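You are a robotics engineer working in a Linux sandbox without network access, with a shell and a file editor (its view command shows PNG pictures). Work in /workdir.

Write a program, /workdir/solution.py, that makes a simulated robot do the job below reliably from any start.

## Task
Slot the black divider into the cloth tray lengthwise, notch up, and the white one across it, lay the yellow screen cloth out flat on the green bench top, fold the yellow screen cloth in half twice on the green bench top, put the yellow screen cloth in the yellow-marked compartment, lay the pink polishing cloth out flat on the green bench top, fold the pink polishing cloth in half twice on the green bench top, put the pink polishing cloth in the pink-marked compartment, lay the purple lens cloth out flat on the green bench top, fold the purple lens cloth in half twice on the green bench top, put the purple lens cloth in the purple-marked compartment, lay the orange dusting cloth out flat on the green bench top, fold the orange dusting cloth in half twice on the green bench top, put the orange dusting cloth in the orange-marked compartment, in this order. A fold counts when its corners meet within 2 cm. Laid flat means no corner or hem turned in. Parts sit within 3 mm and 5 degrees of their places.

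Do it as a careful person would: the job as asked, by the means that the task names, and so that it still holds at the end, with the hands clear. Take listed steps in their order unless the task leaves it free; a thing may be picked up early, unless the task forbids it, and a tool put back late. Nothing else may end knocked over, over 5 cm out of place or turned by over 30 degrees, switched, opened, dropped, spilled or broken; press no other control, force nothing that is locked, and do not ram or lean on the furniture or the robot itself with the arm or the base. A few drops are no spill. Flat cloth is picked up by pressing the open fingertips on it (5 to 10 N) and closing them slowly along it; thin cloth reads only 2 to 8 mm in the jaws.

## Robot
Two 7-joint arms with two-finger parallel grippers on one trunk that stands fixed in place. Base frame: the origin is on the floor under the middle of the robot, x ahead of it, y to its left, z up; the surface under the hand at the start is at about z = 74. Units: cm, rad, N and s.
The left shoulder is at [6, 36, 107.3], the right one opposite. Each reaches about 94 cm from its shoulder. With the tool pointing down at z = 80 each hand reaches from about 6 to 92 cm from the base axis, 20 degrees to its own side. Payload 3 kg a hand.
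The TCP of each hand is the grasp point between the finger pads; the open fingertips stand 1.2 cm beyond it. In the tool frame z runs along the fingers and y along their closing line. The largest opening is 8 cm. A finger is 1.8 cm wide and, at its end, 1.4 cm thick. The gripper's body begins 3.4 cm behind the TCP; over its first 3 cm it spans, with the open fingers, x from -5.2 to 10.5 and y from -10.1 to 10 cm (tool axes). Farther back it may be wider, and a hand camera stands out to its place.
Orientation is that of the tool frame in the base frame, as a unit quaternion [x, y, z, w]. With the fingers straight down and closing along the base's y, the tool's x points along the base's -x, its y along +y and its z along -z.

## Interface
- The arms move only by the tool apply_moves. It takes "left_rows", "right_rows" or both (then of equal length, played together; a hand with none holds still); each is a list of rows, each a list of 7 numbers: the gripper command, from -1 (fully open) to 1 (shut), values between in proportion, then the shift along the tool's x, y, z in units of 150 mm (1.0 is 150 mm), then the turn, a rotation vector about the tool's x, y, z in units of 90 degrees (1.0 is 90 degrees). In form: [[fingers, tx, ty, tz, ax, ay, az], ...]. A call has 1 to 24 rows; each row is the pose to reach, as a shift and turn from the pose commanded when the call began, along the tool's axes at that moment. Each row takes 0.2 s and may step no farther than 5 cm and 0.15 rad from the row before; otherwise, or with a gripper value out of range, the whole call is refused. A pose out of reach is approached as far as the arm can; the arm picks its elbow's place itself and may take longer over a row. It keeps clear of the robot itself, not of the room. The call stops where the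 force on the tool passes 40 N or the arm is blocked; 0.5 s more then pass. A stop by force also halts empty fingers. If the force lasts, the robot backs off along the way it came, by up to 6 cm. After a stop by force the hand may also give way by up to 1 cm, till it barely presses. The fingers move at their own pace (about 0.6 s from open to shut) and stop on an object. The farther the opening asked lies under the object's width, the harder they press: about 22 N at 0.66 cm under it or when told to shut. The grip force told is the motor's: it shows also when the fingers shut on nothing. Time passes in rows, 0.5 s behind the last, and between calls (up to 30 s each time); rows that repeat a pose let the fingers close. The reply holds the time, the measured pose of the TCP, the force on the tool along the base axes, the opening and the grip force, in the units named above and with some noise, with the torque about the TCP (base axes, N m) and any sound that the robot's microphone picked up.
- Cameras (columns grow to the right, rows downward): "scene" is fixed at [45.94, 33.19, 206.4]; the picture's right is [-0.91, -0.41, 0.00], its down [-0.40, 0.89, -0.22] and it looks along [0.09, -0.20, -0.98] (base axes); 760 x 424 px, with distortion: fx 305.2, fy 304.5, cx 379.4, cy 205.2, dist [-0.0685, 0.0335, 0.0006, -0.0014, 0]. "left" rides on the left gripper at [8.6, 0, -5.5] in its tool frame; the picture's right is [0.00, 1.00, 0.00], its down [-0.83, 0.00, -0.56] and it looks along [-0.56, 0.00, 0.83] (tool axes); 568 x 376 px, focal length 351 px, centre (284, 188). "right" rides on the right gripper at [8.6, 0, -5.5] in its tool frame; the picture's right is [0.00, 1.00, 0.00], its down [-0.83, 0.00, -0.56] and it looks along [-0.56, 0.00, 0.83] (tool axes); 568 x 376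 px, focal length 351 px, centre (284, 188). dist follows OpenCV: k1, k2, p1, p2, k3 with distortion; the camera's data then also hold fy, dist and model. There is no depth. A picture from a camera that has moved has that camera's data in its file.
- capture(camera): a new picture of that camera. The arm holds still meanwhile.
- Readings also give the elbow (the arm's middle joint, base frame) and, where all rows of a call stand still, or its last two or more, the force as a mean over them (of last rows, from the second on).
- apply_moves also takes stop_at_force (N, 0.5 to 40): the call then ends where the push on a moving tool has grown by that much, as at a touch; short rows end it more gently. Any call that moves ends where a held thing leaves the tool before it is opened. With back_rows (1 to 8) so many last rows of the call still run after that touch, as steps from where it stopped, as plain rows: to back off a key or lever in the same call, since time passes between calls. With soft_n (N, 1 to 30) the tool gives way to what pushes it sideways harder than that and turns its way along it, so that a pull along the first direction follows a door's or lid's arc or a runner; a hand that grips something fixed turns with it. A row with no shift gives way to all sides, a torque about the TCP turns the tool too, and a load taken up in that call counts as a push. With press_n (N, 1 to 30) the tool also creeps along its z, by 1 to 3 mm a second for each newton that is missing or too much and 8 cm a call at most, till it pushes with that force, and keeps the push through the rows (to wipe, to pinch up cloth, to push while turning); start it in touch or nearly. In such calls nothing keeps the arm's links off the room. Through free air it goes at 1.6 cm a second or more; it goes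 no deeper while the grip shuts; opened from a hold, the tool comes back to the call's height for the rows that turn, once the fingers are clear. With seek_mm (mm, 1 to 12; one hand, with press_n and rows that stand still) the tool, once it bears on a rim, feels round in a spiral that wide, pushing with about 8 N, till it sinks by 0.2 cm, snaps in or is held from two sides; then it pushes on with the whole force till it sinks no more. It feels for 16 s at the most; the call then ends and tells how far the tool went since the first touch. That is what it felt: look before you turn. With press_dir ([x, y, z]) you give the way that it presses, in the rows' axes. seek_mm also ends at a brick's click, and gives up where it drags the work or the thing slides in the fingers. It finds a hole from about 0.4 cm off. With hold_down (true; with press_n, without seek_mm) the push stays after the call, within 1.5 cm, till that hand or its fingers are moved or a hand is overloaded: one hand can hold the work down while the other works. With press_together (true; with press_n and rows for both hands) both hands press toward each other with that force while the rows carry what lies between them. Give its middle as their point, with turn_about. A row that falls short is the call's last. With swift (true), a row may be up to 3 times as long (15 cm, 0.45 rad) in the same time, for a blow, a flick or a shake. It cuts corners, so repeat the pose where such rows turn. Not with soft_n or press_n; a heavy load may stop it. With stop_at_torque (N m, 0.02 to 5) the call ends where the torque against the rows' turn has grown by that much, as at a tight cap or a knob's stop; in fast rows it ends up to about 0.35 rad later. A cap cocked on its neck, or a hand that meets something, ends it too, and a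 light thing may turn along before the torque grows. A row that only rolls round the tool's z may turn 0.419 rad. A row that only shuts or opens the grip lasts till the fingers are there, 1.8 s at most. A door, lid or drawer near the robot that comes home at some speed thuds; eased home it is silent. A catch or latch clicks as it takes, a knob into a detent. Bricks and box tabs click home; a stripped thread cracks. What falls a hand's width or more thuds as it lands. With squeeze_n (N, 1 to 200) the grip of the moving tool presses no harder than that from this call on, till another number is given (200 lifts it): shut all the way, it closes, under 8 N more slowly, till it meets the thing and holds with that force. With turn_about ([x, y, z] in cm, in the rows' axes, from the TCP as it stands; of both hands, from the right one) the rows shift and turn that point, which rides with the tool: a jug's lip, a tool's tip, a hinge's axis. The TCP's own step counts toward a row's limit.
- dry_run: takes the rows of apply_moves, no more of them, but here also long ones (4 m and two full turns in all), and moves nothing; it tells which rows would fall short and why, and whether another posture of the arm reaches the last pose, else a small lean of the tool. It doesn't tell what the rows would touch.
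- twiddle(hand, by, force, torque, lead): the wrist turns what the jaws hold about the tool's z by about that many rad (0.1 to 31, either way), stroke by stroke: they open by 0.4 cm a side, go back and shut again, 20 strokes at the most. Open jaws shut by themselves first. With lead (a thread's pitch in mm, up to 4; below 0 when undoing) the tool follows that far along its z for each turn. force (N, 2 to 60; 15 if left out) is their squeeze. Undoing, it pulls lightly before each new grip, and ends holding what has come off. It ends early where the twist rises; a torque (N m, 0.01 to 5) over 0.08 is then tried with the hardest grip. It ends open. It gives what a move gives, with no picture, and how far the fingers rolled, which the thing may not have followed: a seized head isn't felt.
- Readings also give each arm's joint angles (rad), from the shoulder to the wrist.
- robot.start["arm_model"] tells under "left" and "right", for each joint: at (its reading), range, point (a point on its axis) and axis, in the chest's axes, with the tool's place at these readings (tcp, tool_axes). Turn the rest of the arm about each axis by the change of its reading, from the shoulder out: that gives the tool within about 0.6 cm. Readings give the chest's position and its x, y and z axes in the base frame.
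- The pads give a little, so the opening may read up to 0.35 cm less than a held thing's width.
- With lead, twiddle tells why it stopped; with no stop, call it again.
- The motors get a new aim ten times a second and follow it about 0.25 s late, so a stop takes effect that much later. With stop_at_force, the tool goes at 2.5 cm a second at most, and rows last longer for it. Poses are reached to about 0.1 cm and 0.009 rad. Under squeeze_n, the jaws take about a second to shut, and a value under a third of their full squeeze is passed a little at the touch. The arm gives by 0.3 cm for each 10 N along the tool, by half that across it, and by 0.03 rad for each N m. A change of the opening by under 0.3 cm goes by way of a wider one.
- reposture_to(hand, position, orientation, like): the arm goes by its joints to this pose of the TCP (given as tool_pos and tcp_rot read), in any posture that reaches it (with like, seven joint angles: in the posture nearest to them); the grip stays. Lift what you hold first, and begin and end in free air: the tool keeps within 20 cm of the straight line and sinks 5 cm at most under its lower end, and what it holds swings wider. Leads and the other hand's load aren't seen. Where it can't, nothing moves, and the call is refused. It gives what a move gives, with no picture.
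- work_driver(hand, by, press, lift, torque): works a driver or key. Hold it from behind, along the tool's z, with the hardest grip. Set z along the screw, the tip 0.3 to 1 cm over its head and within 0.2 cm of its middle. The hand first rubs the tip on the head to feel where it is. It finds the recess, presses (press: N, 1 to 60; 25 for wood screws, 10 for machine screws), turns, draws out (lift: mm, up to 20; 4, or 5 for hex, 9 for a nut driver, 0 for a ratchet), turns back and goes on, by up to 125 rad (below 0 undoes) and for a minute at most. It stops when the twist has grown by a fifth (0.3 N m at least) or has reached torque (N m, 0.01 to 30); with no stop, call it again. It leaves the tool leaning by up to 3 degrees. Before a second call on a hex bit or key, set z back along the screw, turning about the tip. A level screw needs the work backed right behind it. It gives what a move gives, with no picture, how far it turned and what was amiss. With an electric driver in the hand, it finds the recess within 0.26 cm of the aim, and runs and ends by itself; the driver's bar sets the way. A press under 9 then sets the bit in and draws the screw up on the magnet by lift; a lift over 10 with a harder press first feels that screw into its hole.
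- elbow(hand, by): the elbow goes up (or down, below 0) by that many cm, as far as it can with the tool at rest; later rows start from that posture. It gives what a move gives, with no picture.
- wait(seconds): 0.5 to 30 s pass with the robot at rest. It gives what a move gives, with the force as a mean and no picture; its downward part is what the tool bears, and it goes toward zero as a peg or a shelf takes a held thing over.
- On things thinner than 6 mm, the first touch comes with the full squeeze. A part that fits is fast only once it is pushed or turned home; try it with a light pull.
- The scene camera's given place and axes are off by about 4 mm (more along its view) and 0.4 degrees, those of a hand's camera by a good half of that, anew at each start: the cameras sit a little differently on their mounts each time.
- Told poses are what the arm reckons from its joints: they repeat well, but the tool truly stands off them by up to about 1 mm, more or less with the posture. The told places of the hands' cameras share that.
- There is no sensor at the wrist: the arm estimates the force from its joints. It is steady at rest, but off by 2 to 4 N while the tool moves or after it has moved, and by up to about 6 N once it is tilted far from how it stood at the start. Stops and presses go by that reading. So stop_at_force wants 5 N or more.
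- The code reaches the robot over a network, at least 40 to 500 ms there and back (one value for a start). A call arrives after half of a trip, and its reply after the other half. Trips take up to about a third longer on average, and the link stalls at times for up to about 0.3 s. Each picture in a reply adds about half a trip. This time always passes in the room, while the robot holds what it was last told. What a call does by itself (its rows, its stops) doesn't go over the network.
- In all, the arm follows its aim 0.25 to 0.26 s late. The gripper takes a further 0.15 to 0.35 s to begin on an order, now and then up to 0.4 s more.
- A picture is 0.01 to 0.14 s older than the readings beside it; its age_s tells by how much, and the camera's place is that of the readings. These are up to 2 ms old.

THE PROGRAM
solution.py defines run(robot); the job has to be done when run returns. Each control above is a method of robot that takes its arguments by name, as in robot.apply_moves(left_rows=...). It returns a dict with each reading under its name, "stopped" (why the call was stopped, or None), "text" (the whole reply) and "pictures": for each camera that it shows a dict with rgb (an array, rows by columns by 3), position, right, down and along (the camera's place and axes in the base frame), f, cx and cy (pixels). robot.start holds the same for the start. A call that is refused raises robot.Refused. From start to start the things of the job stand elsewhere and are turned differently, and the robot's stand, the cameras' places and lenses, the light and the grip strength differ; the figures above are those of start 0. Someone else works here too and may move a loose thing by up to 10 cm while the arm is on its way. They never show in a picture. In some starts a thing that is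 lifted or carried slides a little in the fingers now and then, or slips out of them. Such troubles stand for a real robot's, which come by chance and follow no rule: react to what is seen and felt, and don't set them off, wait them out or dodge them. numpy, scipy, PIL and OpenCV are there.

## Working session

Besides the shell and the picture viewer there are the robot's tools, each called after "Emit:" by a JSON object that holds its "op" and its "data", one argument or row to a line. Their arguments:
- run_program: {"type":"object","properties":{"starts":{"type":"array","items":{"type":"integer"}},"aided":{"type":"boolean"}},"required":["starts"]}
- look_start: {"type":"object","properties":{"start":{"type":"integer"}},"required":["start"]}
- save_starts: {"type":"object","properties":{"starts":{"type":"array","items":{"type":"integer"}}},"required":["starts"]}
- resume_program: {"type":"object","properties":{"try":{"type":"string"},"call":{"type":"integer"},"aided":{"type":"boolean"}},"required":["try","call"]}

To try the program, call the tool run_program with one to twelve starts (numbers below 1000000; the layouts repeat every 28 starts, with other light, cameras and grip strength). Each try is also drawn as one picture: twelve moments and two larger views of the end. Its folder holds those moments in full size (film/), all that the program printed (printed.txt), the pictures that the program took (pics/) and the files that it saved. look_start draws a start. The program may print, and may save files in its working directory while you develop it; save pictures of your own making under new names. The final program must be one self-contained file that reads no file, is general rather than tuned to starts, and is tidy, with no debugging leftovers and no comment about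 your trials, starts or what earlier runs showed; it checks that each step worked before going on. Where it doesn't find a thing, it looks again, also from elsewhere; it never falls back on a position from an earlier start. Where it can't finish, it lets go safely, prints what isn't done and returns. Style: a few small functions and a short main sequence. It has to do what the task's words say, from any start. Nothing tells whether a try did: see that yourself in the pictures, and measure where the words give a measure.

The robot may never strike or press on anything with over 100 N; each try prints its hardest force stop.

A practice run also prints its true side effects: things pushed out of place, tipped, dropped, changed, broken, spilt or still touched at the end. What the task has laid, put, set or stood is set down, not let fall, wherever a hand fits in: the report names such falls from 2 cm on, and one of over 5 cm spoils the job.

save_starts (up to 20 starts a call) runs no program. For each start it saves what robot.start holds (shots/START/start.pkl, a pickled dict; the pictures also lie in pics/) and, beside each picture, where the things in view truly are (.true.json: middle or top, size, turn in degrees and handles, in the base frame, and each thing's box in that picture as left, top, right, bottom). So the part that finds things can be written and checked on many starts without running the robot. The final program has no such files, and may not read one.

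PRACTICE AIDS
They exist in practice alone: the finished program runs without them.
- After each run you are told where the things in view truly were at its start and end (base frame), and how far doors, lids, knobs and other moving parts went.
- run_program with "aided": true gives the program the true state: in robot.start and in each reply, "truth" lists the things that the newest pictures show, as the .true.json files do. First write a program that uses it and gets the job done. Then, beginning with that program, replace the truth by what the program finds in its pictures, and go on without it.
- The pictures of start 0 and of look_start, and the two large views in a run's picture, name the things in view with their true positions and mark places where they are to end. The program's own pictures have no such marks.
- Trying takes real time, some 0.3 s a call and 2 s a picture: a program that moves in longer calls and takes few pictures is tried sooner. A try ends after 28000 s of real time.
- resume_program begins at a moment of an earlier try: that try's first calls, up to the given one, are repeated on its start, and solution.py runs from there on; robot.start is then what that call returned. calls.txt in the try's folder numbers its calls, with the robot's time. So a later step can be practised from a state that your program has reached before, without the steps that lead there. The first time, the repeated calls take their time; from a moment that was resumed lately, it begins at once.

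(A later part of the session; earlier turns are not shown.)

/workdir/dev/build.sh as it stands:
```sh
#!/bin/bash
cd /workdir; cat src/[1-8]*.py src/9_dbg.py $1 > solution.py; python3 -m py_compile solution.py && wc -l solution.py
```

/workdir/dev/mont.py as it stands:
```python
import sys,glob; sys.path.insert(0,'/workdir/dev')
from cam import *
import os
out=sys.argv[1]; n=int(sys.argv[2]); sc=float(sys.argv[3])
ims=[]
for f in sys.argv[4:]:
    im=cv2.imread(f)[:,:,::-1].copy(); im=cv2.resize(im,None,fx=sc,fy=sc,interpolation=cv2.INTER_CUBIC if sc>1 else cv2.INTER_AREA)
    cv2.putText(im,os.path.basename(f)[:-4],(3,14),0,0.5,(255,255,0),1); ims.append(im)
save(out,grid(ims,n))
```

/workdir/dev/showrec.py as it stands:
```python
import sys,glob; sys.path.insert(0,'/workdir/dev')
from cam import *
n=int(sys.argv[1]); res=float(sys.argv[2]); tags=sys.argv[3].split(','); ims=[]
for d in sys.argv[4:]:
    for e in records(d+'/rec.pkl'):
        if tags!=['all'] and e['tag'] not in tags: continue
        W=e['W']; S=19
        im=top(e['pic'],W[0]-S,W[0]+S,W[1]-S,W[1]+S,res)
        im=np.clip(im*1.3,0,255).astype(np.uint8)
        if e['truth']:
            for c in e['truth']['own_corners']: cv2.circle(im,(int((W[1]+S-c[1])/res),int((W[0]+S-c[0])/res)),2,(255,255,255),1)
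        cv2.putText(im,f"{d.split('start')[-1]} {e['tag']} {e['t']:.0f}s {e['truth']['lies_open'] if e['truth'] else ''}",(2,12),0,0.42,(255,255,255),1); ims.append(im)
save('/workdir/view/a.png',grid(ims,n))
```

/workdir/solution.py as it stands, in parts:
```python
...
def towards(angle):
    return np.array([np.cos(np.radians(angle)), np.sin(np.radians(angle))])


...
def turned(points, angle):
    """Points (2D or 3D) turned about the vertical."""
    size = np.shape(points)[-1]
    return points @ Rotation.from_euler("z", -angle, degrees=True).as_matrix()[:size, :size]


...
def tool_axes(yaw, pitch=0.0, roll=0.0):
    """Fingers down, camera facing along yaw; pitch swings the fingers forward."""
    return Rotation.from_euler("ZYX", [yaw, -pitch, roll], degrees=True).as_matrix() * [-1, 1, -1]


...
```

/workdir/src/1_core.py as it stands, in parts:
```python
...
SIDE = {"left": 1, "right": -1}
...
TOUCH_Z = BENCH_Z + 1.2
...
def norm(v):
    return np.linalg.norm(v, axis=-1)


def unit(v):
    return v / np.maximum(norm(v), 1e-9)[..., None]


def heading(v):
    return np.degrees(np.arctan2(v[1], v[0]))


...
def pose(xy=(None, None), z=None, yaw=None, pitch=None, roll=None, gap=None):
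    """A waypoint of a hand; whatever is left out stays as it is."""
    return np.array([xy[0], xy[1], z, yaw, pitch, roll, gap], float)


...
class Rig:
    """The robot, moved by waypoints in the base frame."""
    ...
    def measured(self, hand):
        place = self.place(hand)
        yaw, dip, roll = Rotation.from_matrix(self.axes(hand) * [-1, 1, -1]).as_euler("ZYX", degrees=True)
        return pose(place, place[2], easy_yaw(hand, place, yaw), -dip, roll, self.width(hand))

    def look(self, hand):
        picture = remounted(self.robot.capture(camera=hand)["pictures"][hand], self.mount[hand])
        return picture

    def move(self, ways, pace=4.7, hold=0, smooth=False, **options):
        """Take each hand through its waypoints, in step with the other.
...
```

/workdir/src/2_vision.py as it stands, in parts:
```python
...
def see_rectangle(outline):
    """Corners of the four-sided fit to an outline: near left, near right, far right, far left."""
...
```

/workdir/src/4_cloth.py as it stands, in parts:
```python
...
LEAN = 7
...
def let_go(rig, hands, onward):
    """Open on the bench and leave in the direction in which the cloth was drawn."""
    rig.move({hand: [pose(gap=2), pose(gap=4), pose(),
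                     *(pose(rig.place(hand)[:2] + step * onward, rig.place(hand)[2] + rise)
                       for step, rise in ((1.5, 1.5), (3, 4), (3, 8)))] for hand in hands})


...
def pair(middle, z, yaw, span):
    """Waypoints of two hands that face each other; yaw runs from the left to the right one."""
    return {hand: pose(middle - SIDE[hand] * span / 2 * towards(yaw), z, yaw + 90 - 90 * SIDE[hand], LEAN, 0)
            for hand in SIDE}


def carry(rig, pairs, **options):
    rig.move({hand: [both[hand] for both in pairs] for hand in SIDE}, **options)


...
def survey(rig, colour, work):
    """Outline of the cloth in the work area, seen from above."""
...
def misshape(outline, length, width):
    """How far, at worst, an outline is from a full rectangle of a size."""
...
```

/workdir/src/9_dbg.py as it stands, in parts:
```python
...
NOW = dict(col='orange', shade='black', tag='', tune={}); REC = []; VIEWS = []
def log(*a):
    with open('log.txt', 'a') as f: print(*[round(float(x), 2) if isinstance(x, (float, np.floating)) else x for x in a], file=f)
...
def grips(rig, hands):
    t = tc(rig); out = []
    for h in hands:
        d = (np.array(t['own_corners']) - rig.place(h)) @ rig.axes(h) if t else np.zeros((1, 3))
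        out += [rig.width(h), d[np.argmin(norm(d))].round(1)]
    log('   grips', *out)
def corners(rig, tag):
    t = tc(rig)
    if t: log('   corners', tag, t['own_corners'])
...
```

View /workdir/view/b.png

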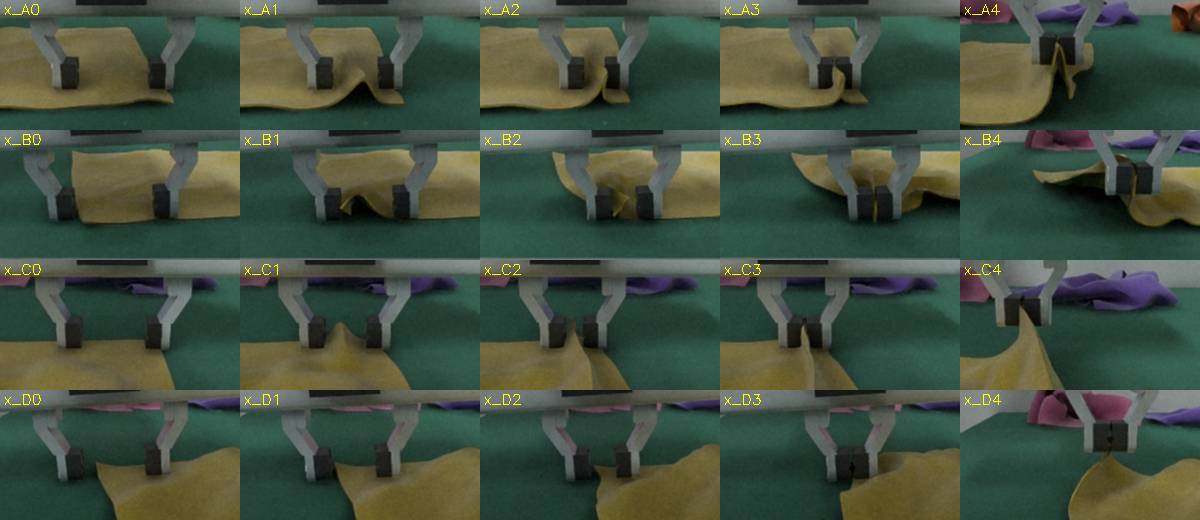

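View /workdir/view/a.png

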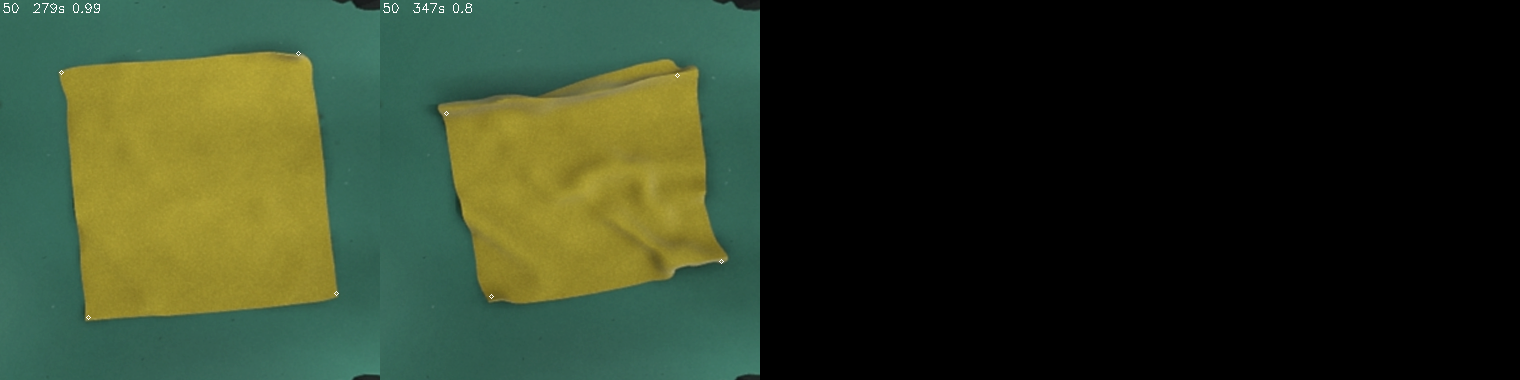

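```bash
cd /workdir && grep survey\ y runs/013_start35/log.txt | cut -c1-90
cat > dev/m2.py <<'E'
N = [0]
def shot(rig, hand, name):
    p = rig.look(hand); N[0] += 1
    cv2.imwrite(f'x_{N[0]:02d}{name}.png', np.ascontiguousarray(cv2.resize(p['rgb'][::-1, ::-1, ::-1], None, fx=.5, fy=.5, interpolation=cv2.INTER_AREA)))
def pinch2(rig, spots, inward, follow=0.8):
    rig.move({hand: [spot + [0, 0, 9, 0, 0, 0, 0], spot + [0, 0, 1.2, 0, 0, 0, 0]] for hand, spot in spots.items()})
    ways = {}
    for hand, spot in spots.items():
        gaps = np.linspace(spot[6], 0, int(spot[6] / 0.35) + 1)
        ways[hand] = [pose(z=spot[2] + 0.6), pose(z=spot[2] + 0.25), spot, spot] + [pose(spot[:2] + follow * inward * (spot[6] - gap) / 2, gap=gap) for gap in gaps]
    try: rig.move(ways, hold=2)
    except Mishap as m: log('stop', m); rig.move({h: [pose(gap=0)] for h in spots})
    log('pinched', rig.state['t'], [(rig.measured(h), rig.state[h + '_force']) for h in spots])
def run(robot):
    rig = Rig(robot); NOW['col'] = 'yellow'; work = np.array([48, 13.])
    try:
        o = survey(rig, 'yellow', work); misshape(o, 24, 24)
        nl, nr, fr, fl = see_rectangle(o); over = (fl + fr - nl - nr) / 2; u = unit(over); L = norm(over)
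        gap, lap = 4.0, 0.6
        mid = (nl + nr) / 2; span = norm(nl - nr) - 4; yaw = heading(nr - nl)
        spots = pair(mid + (lap + gap / 2) * u, TOUCH_Z - 0.03, yaw, span)
        pinch2(rig, {h: np.append(s[:6], gap) for h, s in spots.items()}, u)
        grips(rig, SIDE); shot(rig, 'left', 'pinch')
        R = L / 2 - lap - gap
        carry(rig, [pair(mid + (L / 2 + a) * u, TOUCH_Z + h, yaw, span) for a, h in ((-R + 1, 2.5), (-R / 2, 5.5), (0, 7), (R / 2, 6), (R - 1.5, 4), (R - 0.5, 2))], pace=1.5)
        grips(rig, SIDE); corners(rig, 'over'); shot(rig, 'left', 'over'); shot(rig, 'right', 'over')
        rig.move({h: [pose(gap=7.5), pose(), pose()] for h in SIDE})
        corners(rig, 'open'); shot(rig, 'left', 'open'); shot(rig, 'right', 'open')
        carry(rig, [pair(mid + (L / 2 + R) * u, TOUCH_Z + h, yaw, span + s) for s, h in ((8, 3), (12, 8))], pace=2)
        o = survey(rig, 'yellow', work); misshape(o, 24, 12)
        nl, nr, fr, fl = see_rectangle(o); over = (nr + fr - nl - fl) / 2; u = unit(over); L = norm(over)
        gap, lap = 4.5, 0.8
        mid = (nl + fl) / 2; R = L / 2 - lap - gap
        pinch2(rig, {'left': pose(mid + (lap + gap / 2) * u, TOUCH_Z + 0.0, heading(u) + 90, 0, 0, gap)}, u)
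        grips(rig, ['left']); corners(rig, 'pinch'); shot(rig, 'left', 'pinch')
        rig.move({'left': [pose(mid + (L / 2 + a) * u, TOUCH_Z + h) for a, h in ((-R + 1, 2.5), (-R / 2, 5))]}, pace=1.5)
        grips(rig, ['left']); corners(rig, 'up'); shot(rig, 'left', 'up')
        rig.move({'left': [pose(mid + (L / 2 + a) * u, TOUCH_Z + h) for a, h in ((0, 6.5), (R / 2, 5.7), (R - 1.5, 4), (R - 0.5, 2.5))]}, pace=1.5)
        grips(rig, ['left']); corners(rig, 'over'); shot(rig, 'left', 'over')
        rig.move({'left': [pose(gap=8), pose(), pose()]}); shot(rig, 'left', 'open')
        rig.move({'left': [pose(mid + (L / 2 + R + 1) * u, TOUCH_Z + 9)]}, pace=2)
        o = survey(rig, 'yellow', work); misshape(o, 12, 12)
    except Exception:
        log(traceback.format_exc())
E
bash dev/build.sh dev/m2.py
cat > dev/last.sh <<'E'
#!/bin/bash
# show the log and pictures of the newest resume
cd /workdir; d=$(ls -d runs/* | tail -1); cat $d/log.txt
python3 dev/showrec.py 4 0.12 all $d; python3 dev/mont.py view/b.png ${1:-5} 1 $d/x_*.png
python3 - <<'P'
import cv2,numpy as np
a=[cv2.imread(f'/workdir/view/{n}.png') for n in 'ab']; w=max(i.shape[1] for i in a)
cv2.imwrite('/workdir/view/a.png',np.vstack([cv2.copyMakeBorder(i,0,0,0,w-i.shape[1],0) for i in a]))
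P
E
```

```text
 survey yellow lay t 194.7 area 372 (0.62, 76.6) [ 8.8 16.8 22.7 23.1 25.2 34.3]
 survey yellow lay t 207.7 area 398 (0.66, 75.5) [ 8.9 16.7 23.4 24.6 24.9 35.1]
 survey yellow lay t 220.8 area 400 (0.67, 75.6) [ 7.8 16.5 23.6 23.8 23.8 35.3]
 survey yellow lay t 239.2 area 382 (0.64, 75.5) [ 7.  16.3 22.7 23.3 23.7 35.1]
 survey yellow lay t 363.6 area 381 (0.62, 76.7) [ 9.9 12.4 21.9 23.6 24.3 30.1]
 survey yellow lay t 391.3 area 318 (0.53, 76.8) [ 5.9 16.7 20.1 20.1 20.4 21.3]
928 solution.py
```

Emit:
{"op": "resume_program", "data": {
  "try": "013_start50",
  "call": 121,
  "aided": true
}}

```text
start 50: the program ran to its end; ended at 321 s after 27 calls; force stops 1, the hardest at 40 N; side effects: none; picture: runs/015_start50/film.png
truly, at the start (base frame, cm): black divider middle [69.1, -6.8, 76.5], turned -100.0 degrees; white divider middle [74.2, -7.7, 76.5], turned -100.0 degrees; yellow screen cloth middle [35.2, 27.4, 75.7], its own corners [[38.9, 26.5, 74.1], [34.3, 35.1, 74.1], [31.3, 21.8, 74.6], [36.6, 16.1, 74.2]], 22% lying open; green bench top top [63.0, 2.5, 74.0], turned 90.0 degrees; yellow-marked compartment top [36.3, -22.8, 74.4], turned -90.0 degrees; pink polishing cloth middle [37.8, 51.6, 75.8], its own corners [[39.9, 44.9, 74.1], [32.3, 53.0, 74.1], [33.4, 63.5, 74.1], [42.4, 48.2, 74.2]], 38% lying open; pink-marked compartment top [53.7, -22.8, 74.4], turned -90.0 degrees; purple lens cloth middle [60.9, 49.3, 75.3], its own corners [[62.4, 53.9, 74.1], [57.9, 59.3, 74.1], [47.7, 52.9, 74.8], [59.2, 43.7, 74.1]], 42% lying open; purple-marked compartment top [36.3, -39.2, 74.4], turned -90.0 degrees; orange dusting cloth middle [66.6, 24.5, 75.9], its own corners [[62.3, 18.2, 75.2],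 [57.8, 25.1, 74.1], [61.3, 23.1, 77.9], [78.6, 26.3, 74.1]], 26% lying open; orange-marked compartment top [53.7, -39.2, 74.4], turned -90.0 degrees; cloth tray middle [45.0, -31.0, 76.0], turned -90.0 degrees; divider stand middle [71.6, -7.3, 75.0], turned -100.0 degrees
truly, at the end (base frame, cm): black divider middle [45.1, -30.9, 76.1], turned 180.0 degrees; white divider middle [45.1, -30.9, 76.1], turned -90.0 degrees; yellow screen cloth middle [49.1, 7.1, 74.5], its own corners [[37.4, -1.6, 74.1], [61.4, 2.0, 74.3], [56.6, 13.8, 74.1], [42.9, 13.0, 74.5]], 51% lying open; green bench top top [63.0, 2.5, 74.0], turned 90.0 degrees; yellow-marked compartment top [36.4, -22.7, 74.4], turned -90.0 degrees; pink polishing cloth middle [37.8, 51.6, 75.8], its own corners [[39.9, 44.9, 74.1], [32.3, 53.0, 74.1], [33.4, 63.5, 74.1], [42.4, 48.2, 74.2]], 38% lying open; pink-marked compartment top [53.8, -22.7, 74.4], turned -90.0 degrees; purple lens cloth middle [60.9, 49.3, 75.3], its own corners [[62.4, 53.9, 74.1], [57.9, 59.3, 74.1], [47.7, 52.9, 74.8], [59.2, 43.7, 74.1]], 42% lying open; orange dusting cloth middle [82.4, 34.6, 76.3], its own corners [[77.9, 30.0, 75.0], [72.8, 35.2, 74.1], [77.1, 35.2, 79.5], [92.5, 36.5, 74.1]], 21% lying open; cloth tray middle [45.1, -30.9, 76.0], turned -90.0 degrees; divider stand middle [71.7, -7.3, 75.0], turned -100.0 degrees
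```

```bash
cd /workdir && bash dev/last.sh
```

```text
 survey yellow  t 279.3 area 622 (0.99, 75.6) [23.8 24.3 24.7 24.9 33.7 35.3]
   corners survey [[37.6, -1.6, 74.1], [61.6, 2.2, 74.4], [59.8, 25.9, 74.1], [35.3, 23.2, 74.6]]
  shape [24.99 25.06 24.63 25.26] blunt 0.93 ragged 0.77
   !! 284.0 {'left': 1.7298285255353492, 'right': 1.6861710279384194} stopped in row 6 (right hand): the force on the tool passed its limit at 40 N (the readings are from
stop stopped in row 6 (right hand): the force on the tool passed its limit at 40 N (the readings are from after the stop); the commanded pose is now the measured one
pinched 289.6 [(array([ 37.8 ,  21.48,  75.47, -85.22,   6.74,   0.12,   0.  ]), [-2.8, -0.6, 4.0]), (array([39.5 ,  0.61, 75.46, 94.47,  6.73, -0.02,  0.17]), [0.0, -1.0, -0.6])]
   grips 0.0 [ 2.  -2.1  0.9] 0.17 [2.4 2.1 1.1]
   grips 0.0 [2.8 4.7 2.7] 0.0 [ 1.2 -4.5  2.7]
   corners over [[37.5, -1.8, 74.1], [61.4, 2.0, 74.3], [59.7, 26.0, 74.1], [35.4, 23.1, 74.7]]
   corners open [[37.5, -1.8, 74.1], [61.4, 2.0, 74.3], [59.7, 26.0, 74.1], [35.4, 23.1, 74.7]]
 survey yellow  t 300.6 area 625 (0.99, 75.6) [24.1 24.2 24.5 25.  33.5 35.6]
   corners survey [[37.5, -1.8, 74.1], [61.4, 2.0, 74.3], [59.7, 26.0, 74.1], [35.4, 23.1, 74.7]]
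  shape [24.98 25.01 24.98 25.23] blunt 0.97 ragged 0.77
pinched 309.0 [(array([48.07, 19.8 , 75.38,  4.36,  0.33, -0.24,  0.24]), [-1.9, 2.9, 4.2])]
   grips 0.24 [-11.2   5.3   1.3]
   corners pinch [[37.4, -1.7, 74.1], [61.4, 2.0, 74.3], [58.8, 25.9, 74.1], [36.0, 23.3, 74.6]]
   grips 0.24 [6.7 6.3 5.9]
   corners up [[37.4, -1.7, 74.1], [61.4, 2.0, 74.3], [54.2, 22.8, 74.1], [41.1, 21.3, 74.2]]
   grips 0.24 [5.5 7.9 3. ]
   corners over [[37.4, -1.7, 74.1], [61.4, 2.0, 74.3], [55.2, 14.4, 74.1], [43.0, 13.0, 74.6]]
 survey yellow  t 320.4 area 312 (0.51, 77.2) [12.7 13.7 15.6 21.5 24.3 24.6]
   corners survey [[37.4, -1.6, 74.1], [61.4, 2.0, 74.3], [56.6, 13.8, 74.1], [42.9, 13.0, 74.5]]
  shape [12.75 24.9  12.51 24.78] blunt 0.75 ragged 1.02
```

View /workdir/view/a.png

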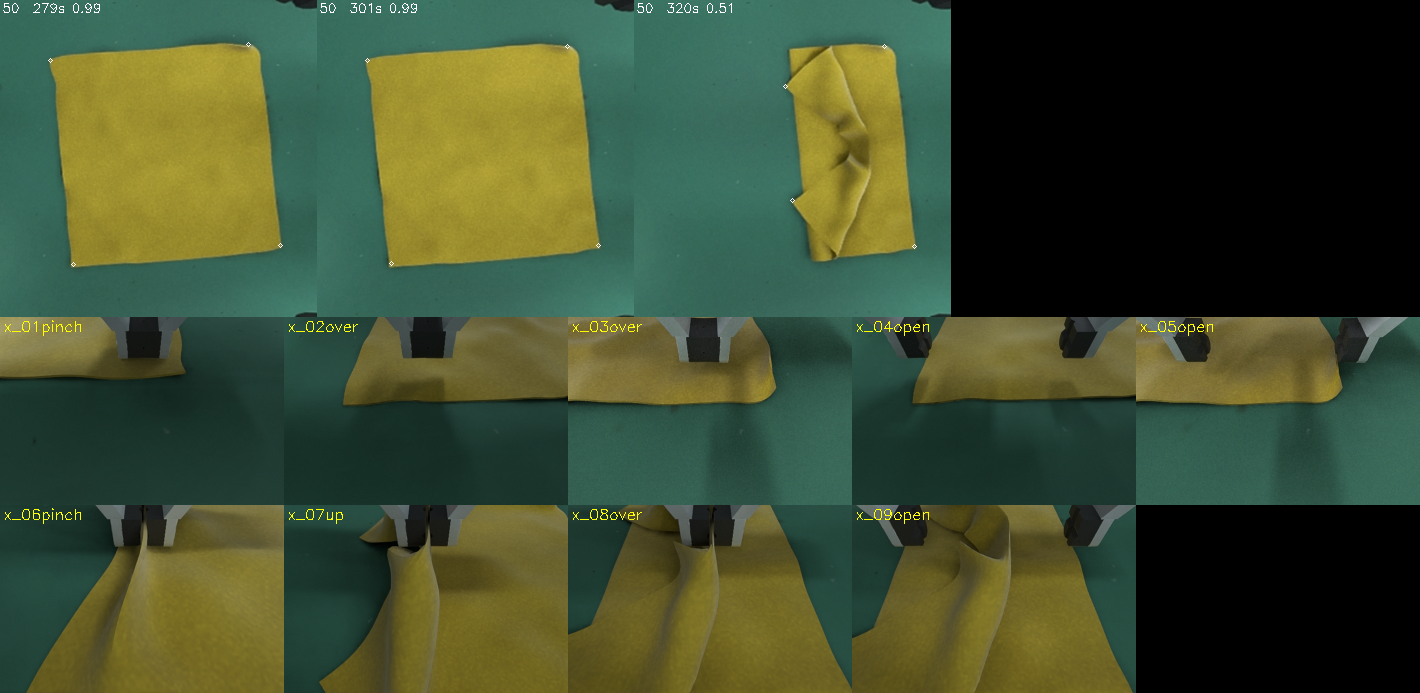

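```bash
cd /workdir && head -4 runs/015_start50/trace.txt; grep -n "309\|30[0-8]\." runs/015_start50/trace.txt | cut -c1-200 | head -5; cat runs/015_start50/calls.txt | tail -28 | head -8; grep -h "40 N\|4[0-9] N" runs/*/printed.txt runs/*/log.txt | cut -c1-220 | sort | uniq -c | sort -rn | head -20
```

```text
279.3 l [ 48.06  12.64 109.91 -89.84 -28.23  -0.04   7.99] F[-1.5  1.4  1.3] q[ 0.29 -0.05  0.36  2.04 -0.37  1.47 -0.82] r [ 45.09 -23.06  95.83  80.18   0.16   0.01   7.97] F[-0.8  0.1 -1.5] q[-0.04 -0.24  0.36  2.65  0.13  0.72 -1.18] {} 
282.2 l [ 37.96  21.63  76.33 -85.79   6.83   0.24   3.98] F[-2.2 -0.7 -0.5] q[ 0.22  0.32  0.34  2.77  0.93 -0.01 -1.89] r [39.5   0.67 76.44 94.54  7.07  0.13  3.96] F[ 1.   1.3 -0.4] q[ 0.43  0.51  0.32  2.41 -0.3   0.18 -0.66] {} 
284.0 l [ 37.77  21.44  75.48 -85.21   6.89  -0.05   3.41] F[-0.5  0.4  2.3] q[ 0.17  0.37  0.38  2.76  0.95 -0.04 -1.91] r [39.46  0.61 75.51 94.47  6.89 -0.03  2.69] F[-0.7  0.   0.6] q[ 0.45  0.54  0.29  2.4  -0.31  0.16 -0.65] {} stopped in row 6 (right hand): the force on the tool passed its limit at 40 N (the readings are from after the stop); the commanded pose is now the measured one
289.6 l [ 37.8   21.48  75.47 -85.22   6.74   0.12   0.  ] F[-2.8 -0.6  4. ] q[ 0.18  0.37  0.38  2.76  0.95 -0.05 -1.91] r [39.5   0.61 75.46 94.47  6.73 -0.02  0.17] F[ 0.  -1.  -0.6] q[ 0.45  0.54  0.29  2.4  -0.31  0.16 -0.65] {} 
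8:300.6 l [ 48.05  12.67 109.98 -90.22 -27.99  -0.22   7.97] F[-4.4 -0.3  1.2] q[ 0.7  -0.04 -0.04  2.04 -0.38  1.48 -0.81] r [ 44.99 -22.99  96.03  80.02   0.01  -0.16   7.92] F[-0.8  0.6 -0.8] q[-0.
9:304.5 l [47.81 21.53 76.33  4.59  0.13  0.34  4.46] F[-1.7  0.1  0.6] q[ 0.52  0.41 -0.14  2.54  0.24  0.2   0.24] {} 
10:309.0 l [48.07 19.8  75.38  4.36  0.33 -0.24  0.24] F[-1.9  2.9  4.2] q[ 0.53  0.45 -0.11  2.51  0.26  0.19  0.25] {} 
121 276.9 s apply_moves
122 279.3 s apply_moves
123 279.4 s capture
124 282.2 s apply_moves
125 284.0 s apply_moves
126 289.6 s apply_moves
127 289.8 s capture
128 293.9 s apply_moves
      2    pinch stop stopped in row 7 (left hand): the force on the tool passed its limit at 40 N (th
      1 stopped stopped in row 9 (left hand): the force on the tool passed its limit at 40 N (the readings are from after the stop); the commanded pose is now the measured one
      1 stopped stopped in row 14 (left hand): the force on the tool passed its limit at 40 N (the readings are from after the stop); the commanded pose is now the measured one
      1 stop stopped in row 6 (right hand): the force on the tool passed its limit at 40 N (the readings are from after the stop); the commanded pose is now the measured one
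      1   stop stopped in row 3 (left hand): the force on the tool passed its limit at 42 N (the readings are from after the stop); the commanded pose is now the measured one
      1    !! 337.0 {'left': 0.18027756377319237} stopped in row 3 (left hand): the force on the tool passed its limit at 42 N (the readings are from 
      1    !! 284.0 {'left': 1.7298285255353492, 'right': 1.6861710279384194} stopped in row 6 (right hand): the force on the tool passed its limit at 40 N (the readings are from
```

```bash
cd /workdir && cat > dev/x.py <<'E'
N = [0]; LEAN = 3
def shot(rig, hand, name):
    p = rig.look(hand); N[0] += 1
    cv2.imwrite(f'x_{N[0]:02d}{name}.png', np.ascontiguousarray(cv2.resize(p['rgb'][::-1, ::-1, ::-1], None, fx=.5, fy=.5, interpolation=cv2.INTER_AREA)))
def pinch3(rig, spots, squeeze=7, force=7):
    rig.move({hand: [spot + [0, 0, 9, 0, 0, 0, 0], spot + [0, 0, 1.2, 0, 0, 0, 0], spot] for hand, spot in spots.items()})
    t = rig.state['t']
    if rig.move({hand: [pose(), pose(), pose(gap=0)] for hand in spots}, hold=2, press_n=force, squeeze_n=squeeze): log('STOP', rig.state['stopped'][:70])
    log('pinched %.1fs' % (rig.state['t'] - t), [(rig.measured(h)[[2, 5, 6]], rig.state[h + '_force']) for h in spots])
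E
cat > dev/m2.py <<'E'
def run(robot):
    rig = Rig(robot); NOW['col'] = 'yellow'; work = np.array([48, 13.])
    try:
        o = survey(rig, 'yellow', work)
        nl, nr, fr, fl = see_rectangle(o); over = (fl + fr - nl - nr) / 2; u = unit(over); L = norm(over)
        l, r = (nl + fl) / 2, (nr + fr) / 2
        mid = (l + r) / 2; span = norm(l - r) - 3.5; yaw = heading(r - l)
        pinch3(rig, {h: np.append(s[:6], 4.5) for h, s in pair(mid, TOUCH_Z + 0.45, yaw, span).items()})
        carry(rig, [pair(mid, TOUCH_Z + 3, yaw, span)], pace=1.5, squeeze_n=200)
        grips(rig, SIDE); shot(rig, 'left', 'pinch')
        carry(rig, [pair(mid, TOUCH_Z + 12, yaw, span)], pace=2)
        corners(rig, 'hang'); shot(rig, 'left', 'hang')
        carry(rig, [pair(mid + a * u, TOUCH_Z + h, yaw, span) for a, h in ((1, 10), (5, 8), (9, 5), (13, 2.2), (15, 0.8))], pace=2)
        grips(rig, SIDE); corners(rig, 'laid'); shot(rig, 'left', 'laid')
        let_go(rig, SIDE, u)
        work = work + [8, 0]
        o = survey(rig, 'yellow', work); misshape(o, 24, 12)
        nl, nr, fr, fl = see_rectangle(o); over = (nr + fr - nl - fl) / 2; u = unit(over); L = norm(over)
        spot = 0.8 * (nl + nr) / 2 + 0.2 * (fl + fr) / 2
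        pinch3(rig, {'left': pose(spot, TOUCH_Z + 0.6, heading(u) + 90, 0, 0, 5)}, force=9)
        shot(rig, 'left', 'mid'); corners(rig, 'mid')
        rig.move({'left': [pose(z=TOUCH_Z + 3)]}, pace=1.5, squeeze_n=200); shot(rig, 'left', 'midup'); grips(rig, ['left']); corners(rig, 'midup')
    except Exception:
        log(traceback.format_exc())
E
bash dev/build.sh "dev/x.py dev/m2.py"
```

```text
917 solution.py
```

Emit:
{"op": "resume_program", "data": {
  "try": "013_start50",
  "call": 121,
  "aided": true
}}

```text
start 50: the program ran to its end; ended at 309 s after 18 calls; force stops 1, the hardest at 40 N; side effects: cl yellow is still touched; picture: runs/016_start50/film.png
truly, at the start (base frame, cm): black divider middle [69.1, -6.8, 76.5], turned -100.0 degrees; white divider middle [74.2, -7.7, 76.5], turned -100.0 degrees; yellow screen cloth middle [35.2, 27.4, 75.7], its own corners [[38.9, 26.5, 74.1], [34.3, 35.1, 74.1], [31.3, 21.8, 74.6], [36.6, 16.1, 74.2]], 22% lying open; green bench top top [63.0, 2.5, 74.0], turned 90.0 degrees; yellow-marked compartment top [36.3, -22.8, 74.4], turned -90.0 degrees; pink polishing cloth middle [37.8, 51.6, 75.8], its own corners [[39.9, 44.9, 74.1], [32.3, 53.0, 74.1], [33.4, 63.5, 74.1], [42.4, 48.2, 74.2]], 38% lying open; pink-marked compartment top [53.7, -22.8, 74.4], turned -90.0 degrees; purple lens cloth middle [60.9, 49.3, 75.3], its own corners [[62.4, 53.9, 74.1], [57.9, 59.3, 74.1], [47.7, 52.9, 74.8], [59.2, 43.7, 74.1]], 42% lying open; purple-marked compartment top [36.3, -39.2, 74.4], turned -90.0 degrees; orange dusting cloth middle [66.6, 24.5, 75.9], its own corners [[62.3, 18.2, 75.2], [57.8, 25.1, 74.1], [61.3, 23.1, 77.9], [78.6, 26.3, 74.1]], 26% lying open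; orange-marked compartment top [53.7, -39.2, 74.4], turned -90.0 degrees; cloth tray middle [45.0, -31.0, 76.0], turned -90.0 degrees; divider stand middle [71.6, -7.3, 75.0], turned -100.0 degrees
truly, at the end (base frame, cm): black divider middle [45.1, -30.9, 76.1], turned 180.0 degrees; white divider middle [45.1, -30.9, 76.1], turned -90.0 degrees; yellow screen cloth middle [57.9, 13.3, 74.7], its own corners [[51.7, 2.9, 74.1], [54.4, 0.9, 74.9], [52.0, 25.5, 74.2], [50.6, 22.4, 74.8]], 49% lying open; green bench top top [63.0, 2.5, 74.0], turned 90.0 degrees; yellow-marked compartment top [36.4, -22.7, 74.4], turned -90.0 degrees; pink polishing cloth middle [37.8, 51.6, 75.8], its own corners [[39.9, 44.9, 74.1], [32.3, 53.0, 74.1], [33.4, 63.5, 74.1], [42.4, 48.2, 74.2]], 38% lying open; pink-marked compartment top [53.8, -22.7, 74.4], turned -90.0 degrees; purple lens cloth middle [60.9, 49.3, 75.3], its own corners [[62.4, 53.9, 74.1], [57.9, 59.3, 74.1], [47.7, 52.9, 74.8], [59.2, 43.7, 74.1]], 42% lying open; orange dusting cloth middle [82.4, 34.6, 76.3], its own corners [[77.9, 30.0, 75.0], [72.8, 35.2, 74.1], [77.1, 35.2, 79.5], [92.5, 36.5, 74.1]], 21% lying open; cloth tray middle [45.1, -30.9, 76.0], turned -90.0 degrees; divider stand middle [71.7, -7.3, 75.0], turned -100.0 degrees
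```

```bash
cd /workdir && bash dev/last.sh
```

```text
 survey yellow  t 279.3 area 622 (0.99, 75.6) [23.8 24.3 24.7 24.9 33.7 35.3]
   corners survey [[37.6, -1.6, 74.1], [61.6, 2.2, 74.4], [59.8, 25.9, 74.1], [35.3, 23.2, 74.6]]
STOP stopped in row 3 (left hand): the force on the tool passed its limit a
pinched 3.9s [(array([75.43, -0.  ,  0.26]), [-3.9, -1.0, 3.6]), (array([75.37, -0.19,  0.34]), [0.7, -1.3, 0.0])]
   grips 0.26 [  1.7 -10.2   3.5] 0.26 [ 0.8 -9.8  4.1]
   corners hang [[49.7, -0.6, 75.3], [49.6, 0.7, 75.7], [48.0, 24.7, 75.0], [46.1, 23.3, 75.1]]
   grips 0.26 [  2.1 -10.7   1.7] 0.26 [ 1.6 10.2  1.5]
   corners laid [[53.9, 0.1, 74.7], [54.3, 0.6, 74.4], [52.0, 25.5, 74.2], [51.8, 25.0, 74.8]]
 survey yellow  t 297.6 area 322 (0.52, 75.4) [ 0.6  0.8 24.5 25.  25.  25.5]
   corners survey [[53.9, 0.1, 74.6], [54.2, 0.6, 74.4], [52.0, 25.5, 74.2], [51.8, 25.0, 74.8]]
  shape [25.59 12.81 25.15 12.55] blunt 0.47 ragged 0.44
pinched 5.4s [(array([75.49, -0.25,  0.26]), [-2.5, -0.5, 10.1])]
   corners mid [[52.1, 2.5, 74.1], [54.5, 0.9, 74.9], [52.0, 25.5, 74.2], [50.6, 22.3, 74.8]]
   grips 0.26 [3.5 9.7 2.9]
   corners midup [[51.7, 2.9, 74.1], [54.4, 0.9, 74.9], [52.0, 25.5, 74.2], [50.6, 22.4, 74.8]]
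```

View /workdir/view/a.png

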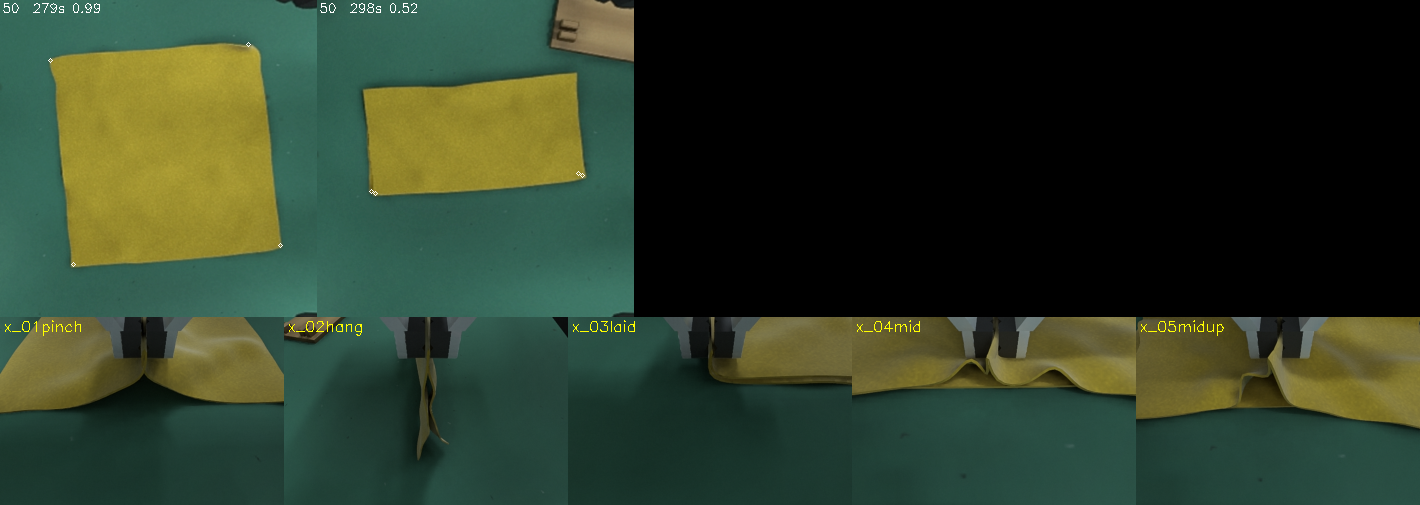

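```bash
cd /workdir
sed -n 128,134p runs/016_start50/calls.txt
cat >> dev/x.py <<'E'
def pinch_edge(rig, hand, edge, inward, yaw, depth, clear, thick, force=6, pitch=0, follow=1.0):
    """outer finger on the bench, inner finger stays put"""
    sign = np.sign(turned(towards(yaw), 90) @ inward)
    def at(gap):
        roll = min(np.degrees(thick / (gap + 1.4)), 9 + 10 * (thick - .35))
        return pose(edge + inward * (depth - (gap * follow + (depth + clear) * (1 - follow)) / 2 - 1.2 * np.radians(roll)), TOUCH_Z + 0.7 * thick + 0.15, yaw, pitch, sign * roll, gap)
    way = [at(g) for g in np.linspace(depth + clear, 0, int((depth + clear) / 0.35) + 1)]
    rig.move({hand: [way[0] + [0, 0, 9, 0, 0, 0, 0], way[0] + [0, 0, 1.5, 0, 0, 0, 0], way[0]]})
    t = rig.state['t']; shot(rig, hand, 'pre')
    if rig.move({hand: [way[0]] + way}, hold=2, press_n=force): log('STOP', rig.state['stopped'][:70]); rig.move({hand: [pose(gap=0)]})
    log('pinched %.1fs' % (rig.state['t'] - t), rig.measured(hand), rig.state[hand + '_force'])
E
cat > dev/m2.py <<'E'
def run(robot):
    rig = Rig(robot); NOW['col'] = 'yellow'; work = np.array([56, 13.])
    try:
        o = survey(rig, 'yellow', work)
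        nl, nr, fr, fl = see_rectangle(o); over = (nr + fr - nl - fl) / 2; u = unit(over); L = norm(over)
        mid = 0.6 * nl + 0.4 * fl; depth = 3.8; R = L / 2 - depth
        pinch_edge(rig, 'left', mid, u, heading(u) + 90, depth, 0.7, 0.35)
        grips(rig, ['left']); corners(rig, 'pinch'); shot(rig, 'left', 'pinch')
        rig.move({'left': [pose(mid + (L / 2 + a) * u, TOUCH_Z + h, roll=0) for a, h in ((-R + 1, 2.5), (-R / 2, 6))]}, pace=1.5)
        grips(rig, ['left']); corners(rig, 'up'); shot(rig, 'left', 'up')
        rig.move({'left': [pose(mid + (L / 2 + a) * u, TOUCH_Z + h) for a, h in ((0, 7.3), (R / 2, 6.5), (R - 1.8, 4), (R - 0.7, 2.2))]}, pace=1.5)
        grips(rig, ['left']); corners(rig, 'over'); shot(rig, 'left', 'over')
        rig.move({'left': [pose(gap=8), pose(), pose()]}); shot(rig, 'left', 'open')
        rig.move({'left': [pose(mid + (L / 2 + R + 1) * u, TOUCH_Z + 9)]}, pace=2); shot(rig, 'left', 'off')
        o = survey(rig, 'yellow', work); misshape(o, 12, 12)
    except Exception:
        log(traceback.format_exc())
E
bash dev/build.sh "dev/x.py dev/m2.py"; python3 - <<'E'
exec(open('/workdir/solution.py').read())
A=tool_axes(0,0,5); print(A[:,1], A[:,2])
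E
```

```text
128 289.0 s apply_moves
129 289.1 s capture
130 292.6 s apply_moves
131 292.8 s capture
132 294.9 s apply_moves
133 297.6 s apply_moves
134 297.7 s capture
921 solution.py
[0.   1.   0.09] [-0.    0.09 -1.  ]
```

```bash
cd /workdir && tail -22 solution.py | head -5
```

```text
    way = [at(g) for g in np.linspace(depth + clear, 0, int((depth + clear) / 0.35) + 1)]
    rig.move({hand: [way[0] + [0, 0, 9, 0, 0, 0, 0], way[0] + [0, 0, 1.5, 0, 0, 0, 0], way[0]]})
    t = rig.state['t']; shot(rig, hand, 'pre')
    if rig.move({hand: [way[0]] + way}, hold=2, press_n=force): log('STOP', rig.state['stopped'][:70]); rig.move({hand: [pose(gap=0)]})
    log('pinched %.1fs' % (rig.state['t'] - t), rig.measured(hand), rig.state[hand + '_force'])
```

Emit:
{"op": "resume_program", "data": {
  "try": "016_start50",
  "call": 132,
  "aided": true
}}

```text
start 50: the program ran to its end; ended at 319 s after 16 calls; force stops 1, the hardest at 40 N; side effects: none; picture: runs/017_start50/film.png
truly, at the start (base frame, cm): black divider middle [69.1, -6.8, 76.5], turned -100.0 degrees; white divider middle [74.2, -7.7, 76.5], turned -100.0 degrees; yellow screen cloth middle [35.2, 27.4, 75.7], its own corners [[38.9, 26.5, 74.1], [34.3, 35.1, 74.1], [31.3, 21.8, 74.6], [36.6, 16.1, 74.2]], 22% lying open; green bench top top [63.0, 2.5, 74.0], turned 90.0 degrees; yellow-marked compartment top [36.3, -22.8, 74.4], turned -90.0 degrees; pink polishing cloth middle [37.8, 51.6, 75.8], its own corners [[39.9, 44.9, 74.1], [32.3, 53.0, 74.1], [33.4, 63.5, 74.1], [42.4, 48.2, 74.2]], 38% lying open; pink-marked compartment top [53.7, -22.8, 74.4], turned -90.0 degrees; purple lens cloth middle [60.9, 49.3, 75.3], its own corners [[62.4, 53.9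, 74.1], [57.9, 59.3, 74.1], [47.7, 52.9, 74.8], [59.2, 43.7, 74.1]], 42% lying open; purple-marked compartment top [36.3, -39.2, 74.4], turned -90.0 degrees; orange dusting cloth middle [66.6, 24.5, 75.9], its own corners [[62.3, 18.2, 75.2], [57.8, 25.1, 74.1], [61.3, 23.1, 77.9], [78.6, 26.3, 74.1]], 26% lying open; orange-marked compartment top [53.7, -39.2, 74.4], turned -90.0 degrees; cloth tray middle [45.0, -31.0, 76.0], turned -90.0 degrees; divider stand middle [71.6, -7.3, 75.0], turned -100.0 degrees
truly, at the end (base frame, cm): black divider middle [45.1, -30.9, 76.1], turned 180.0 degrees; white divider middle [45.1, -30.9, 76.1], turned -90.0 degrees; yellow screen cloth middle [58.3, 7.8, 75.1], its own corners [[53.8, 0.1, 74.7], [54.2, 0.6, 74.5], [54.0, 6.4, 78.0], [52.6, 4.9, 77.4]], 27% lying open; green bench top top [63.0, 2.5, 74.0], turned 90.0 degrees; yellow-marked compartment top [36.4, -22.7, 74.4], turned -90.0 degrees; pink polishing cloth middle [37.8, 51.6, 75.8], its own corners [[39.9, 44.9, 74.1], [32.3, 53.0, 74.1], [33.4, 63.5, 74.1], [42.4, 48.2, 74.2]], 38% lying open; pink-marked compartment top [53.8, -22.7, 74.4], turned -90.0 degrees; purple lens cloth middle [60.9, 49.3, 75.3], its own corners [[62.4, 53.9, 74.1], [57.9, 59.3, 74.1], [47.7, 52.9, 74.8], [59.2, 43.7, 74.1]], 42% lying open; orange dusting cloth middle [82.4, 34.6, 76.3], its own corners [[77.9, 30.0, 75.0], [72.8, 35.2, 74.1], [77.1, 35.2, 79.5], [92.5, 36.5, 74.1]], 21% lying open; cloth tray middle [45.1, -30.9, 76.0], turned -90.0 degrees; divider stand middle [71.7, -7.3, 75.0], turned -100.0 degrees
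```

```bash
cd /workdir && bash dev/last.sh 3
```

```text
 survey yellow  t 297.6 area 321 (0.52, 75.4) [ 0.6  0.8 24.5 25.  25.  25.5]
   corners survey [[53.9, 0.1, 74.6], [54.2, 0.6, 74.4], [52.0, 25.5, 74.2], [51.8, 25.0, 74.8]]
pinched 4.1s [56.9  22.32 75.47  4.72  0.1  -8.73  0.48] [-3.5, 4.7, 4.6]
   grips 0.48 [2.9 2.3 1. ]
   corners pinch [[53.8, 0.1, 74.6], [54.2, 0.6, 74.4], [53.8, 24.2, 74.1], [53.4, 24.3, 74.6]]
   grips 0.26 [2.7 2.4 0.6]
   corners up [[53.8, 0.1, 74.6], [54.2, 0.6, 74.4], [54.2, 19.7, 80.4], [53.4, 19.5, 79.3]]
   grips 0.26 [3.1 2.1 0.8]
   corners over [[53.8, 0.2, 74.8], [54.2, 0.7, 74.5], [54.9, 6.9, 76.6], [54.2, 6.5, 77.1]]
 survey yellow  t 318.7 area 161 (0.27, 79.5) [0.7 2.1 5.4 5.6 6.8 7.1]
   corners survey [[53.8, 0.1, 74.7], [54.2, 0.6, 74.5], [54.0, 6.4, 78.0], [52.6, 4.9, 77.4]]
  shape [12.35 12.86 12.82 12.94] blunt 1.16 ragged 1.57
```

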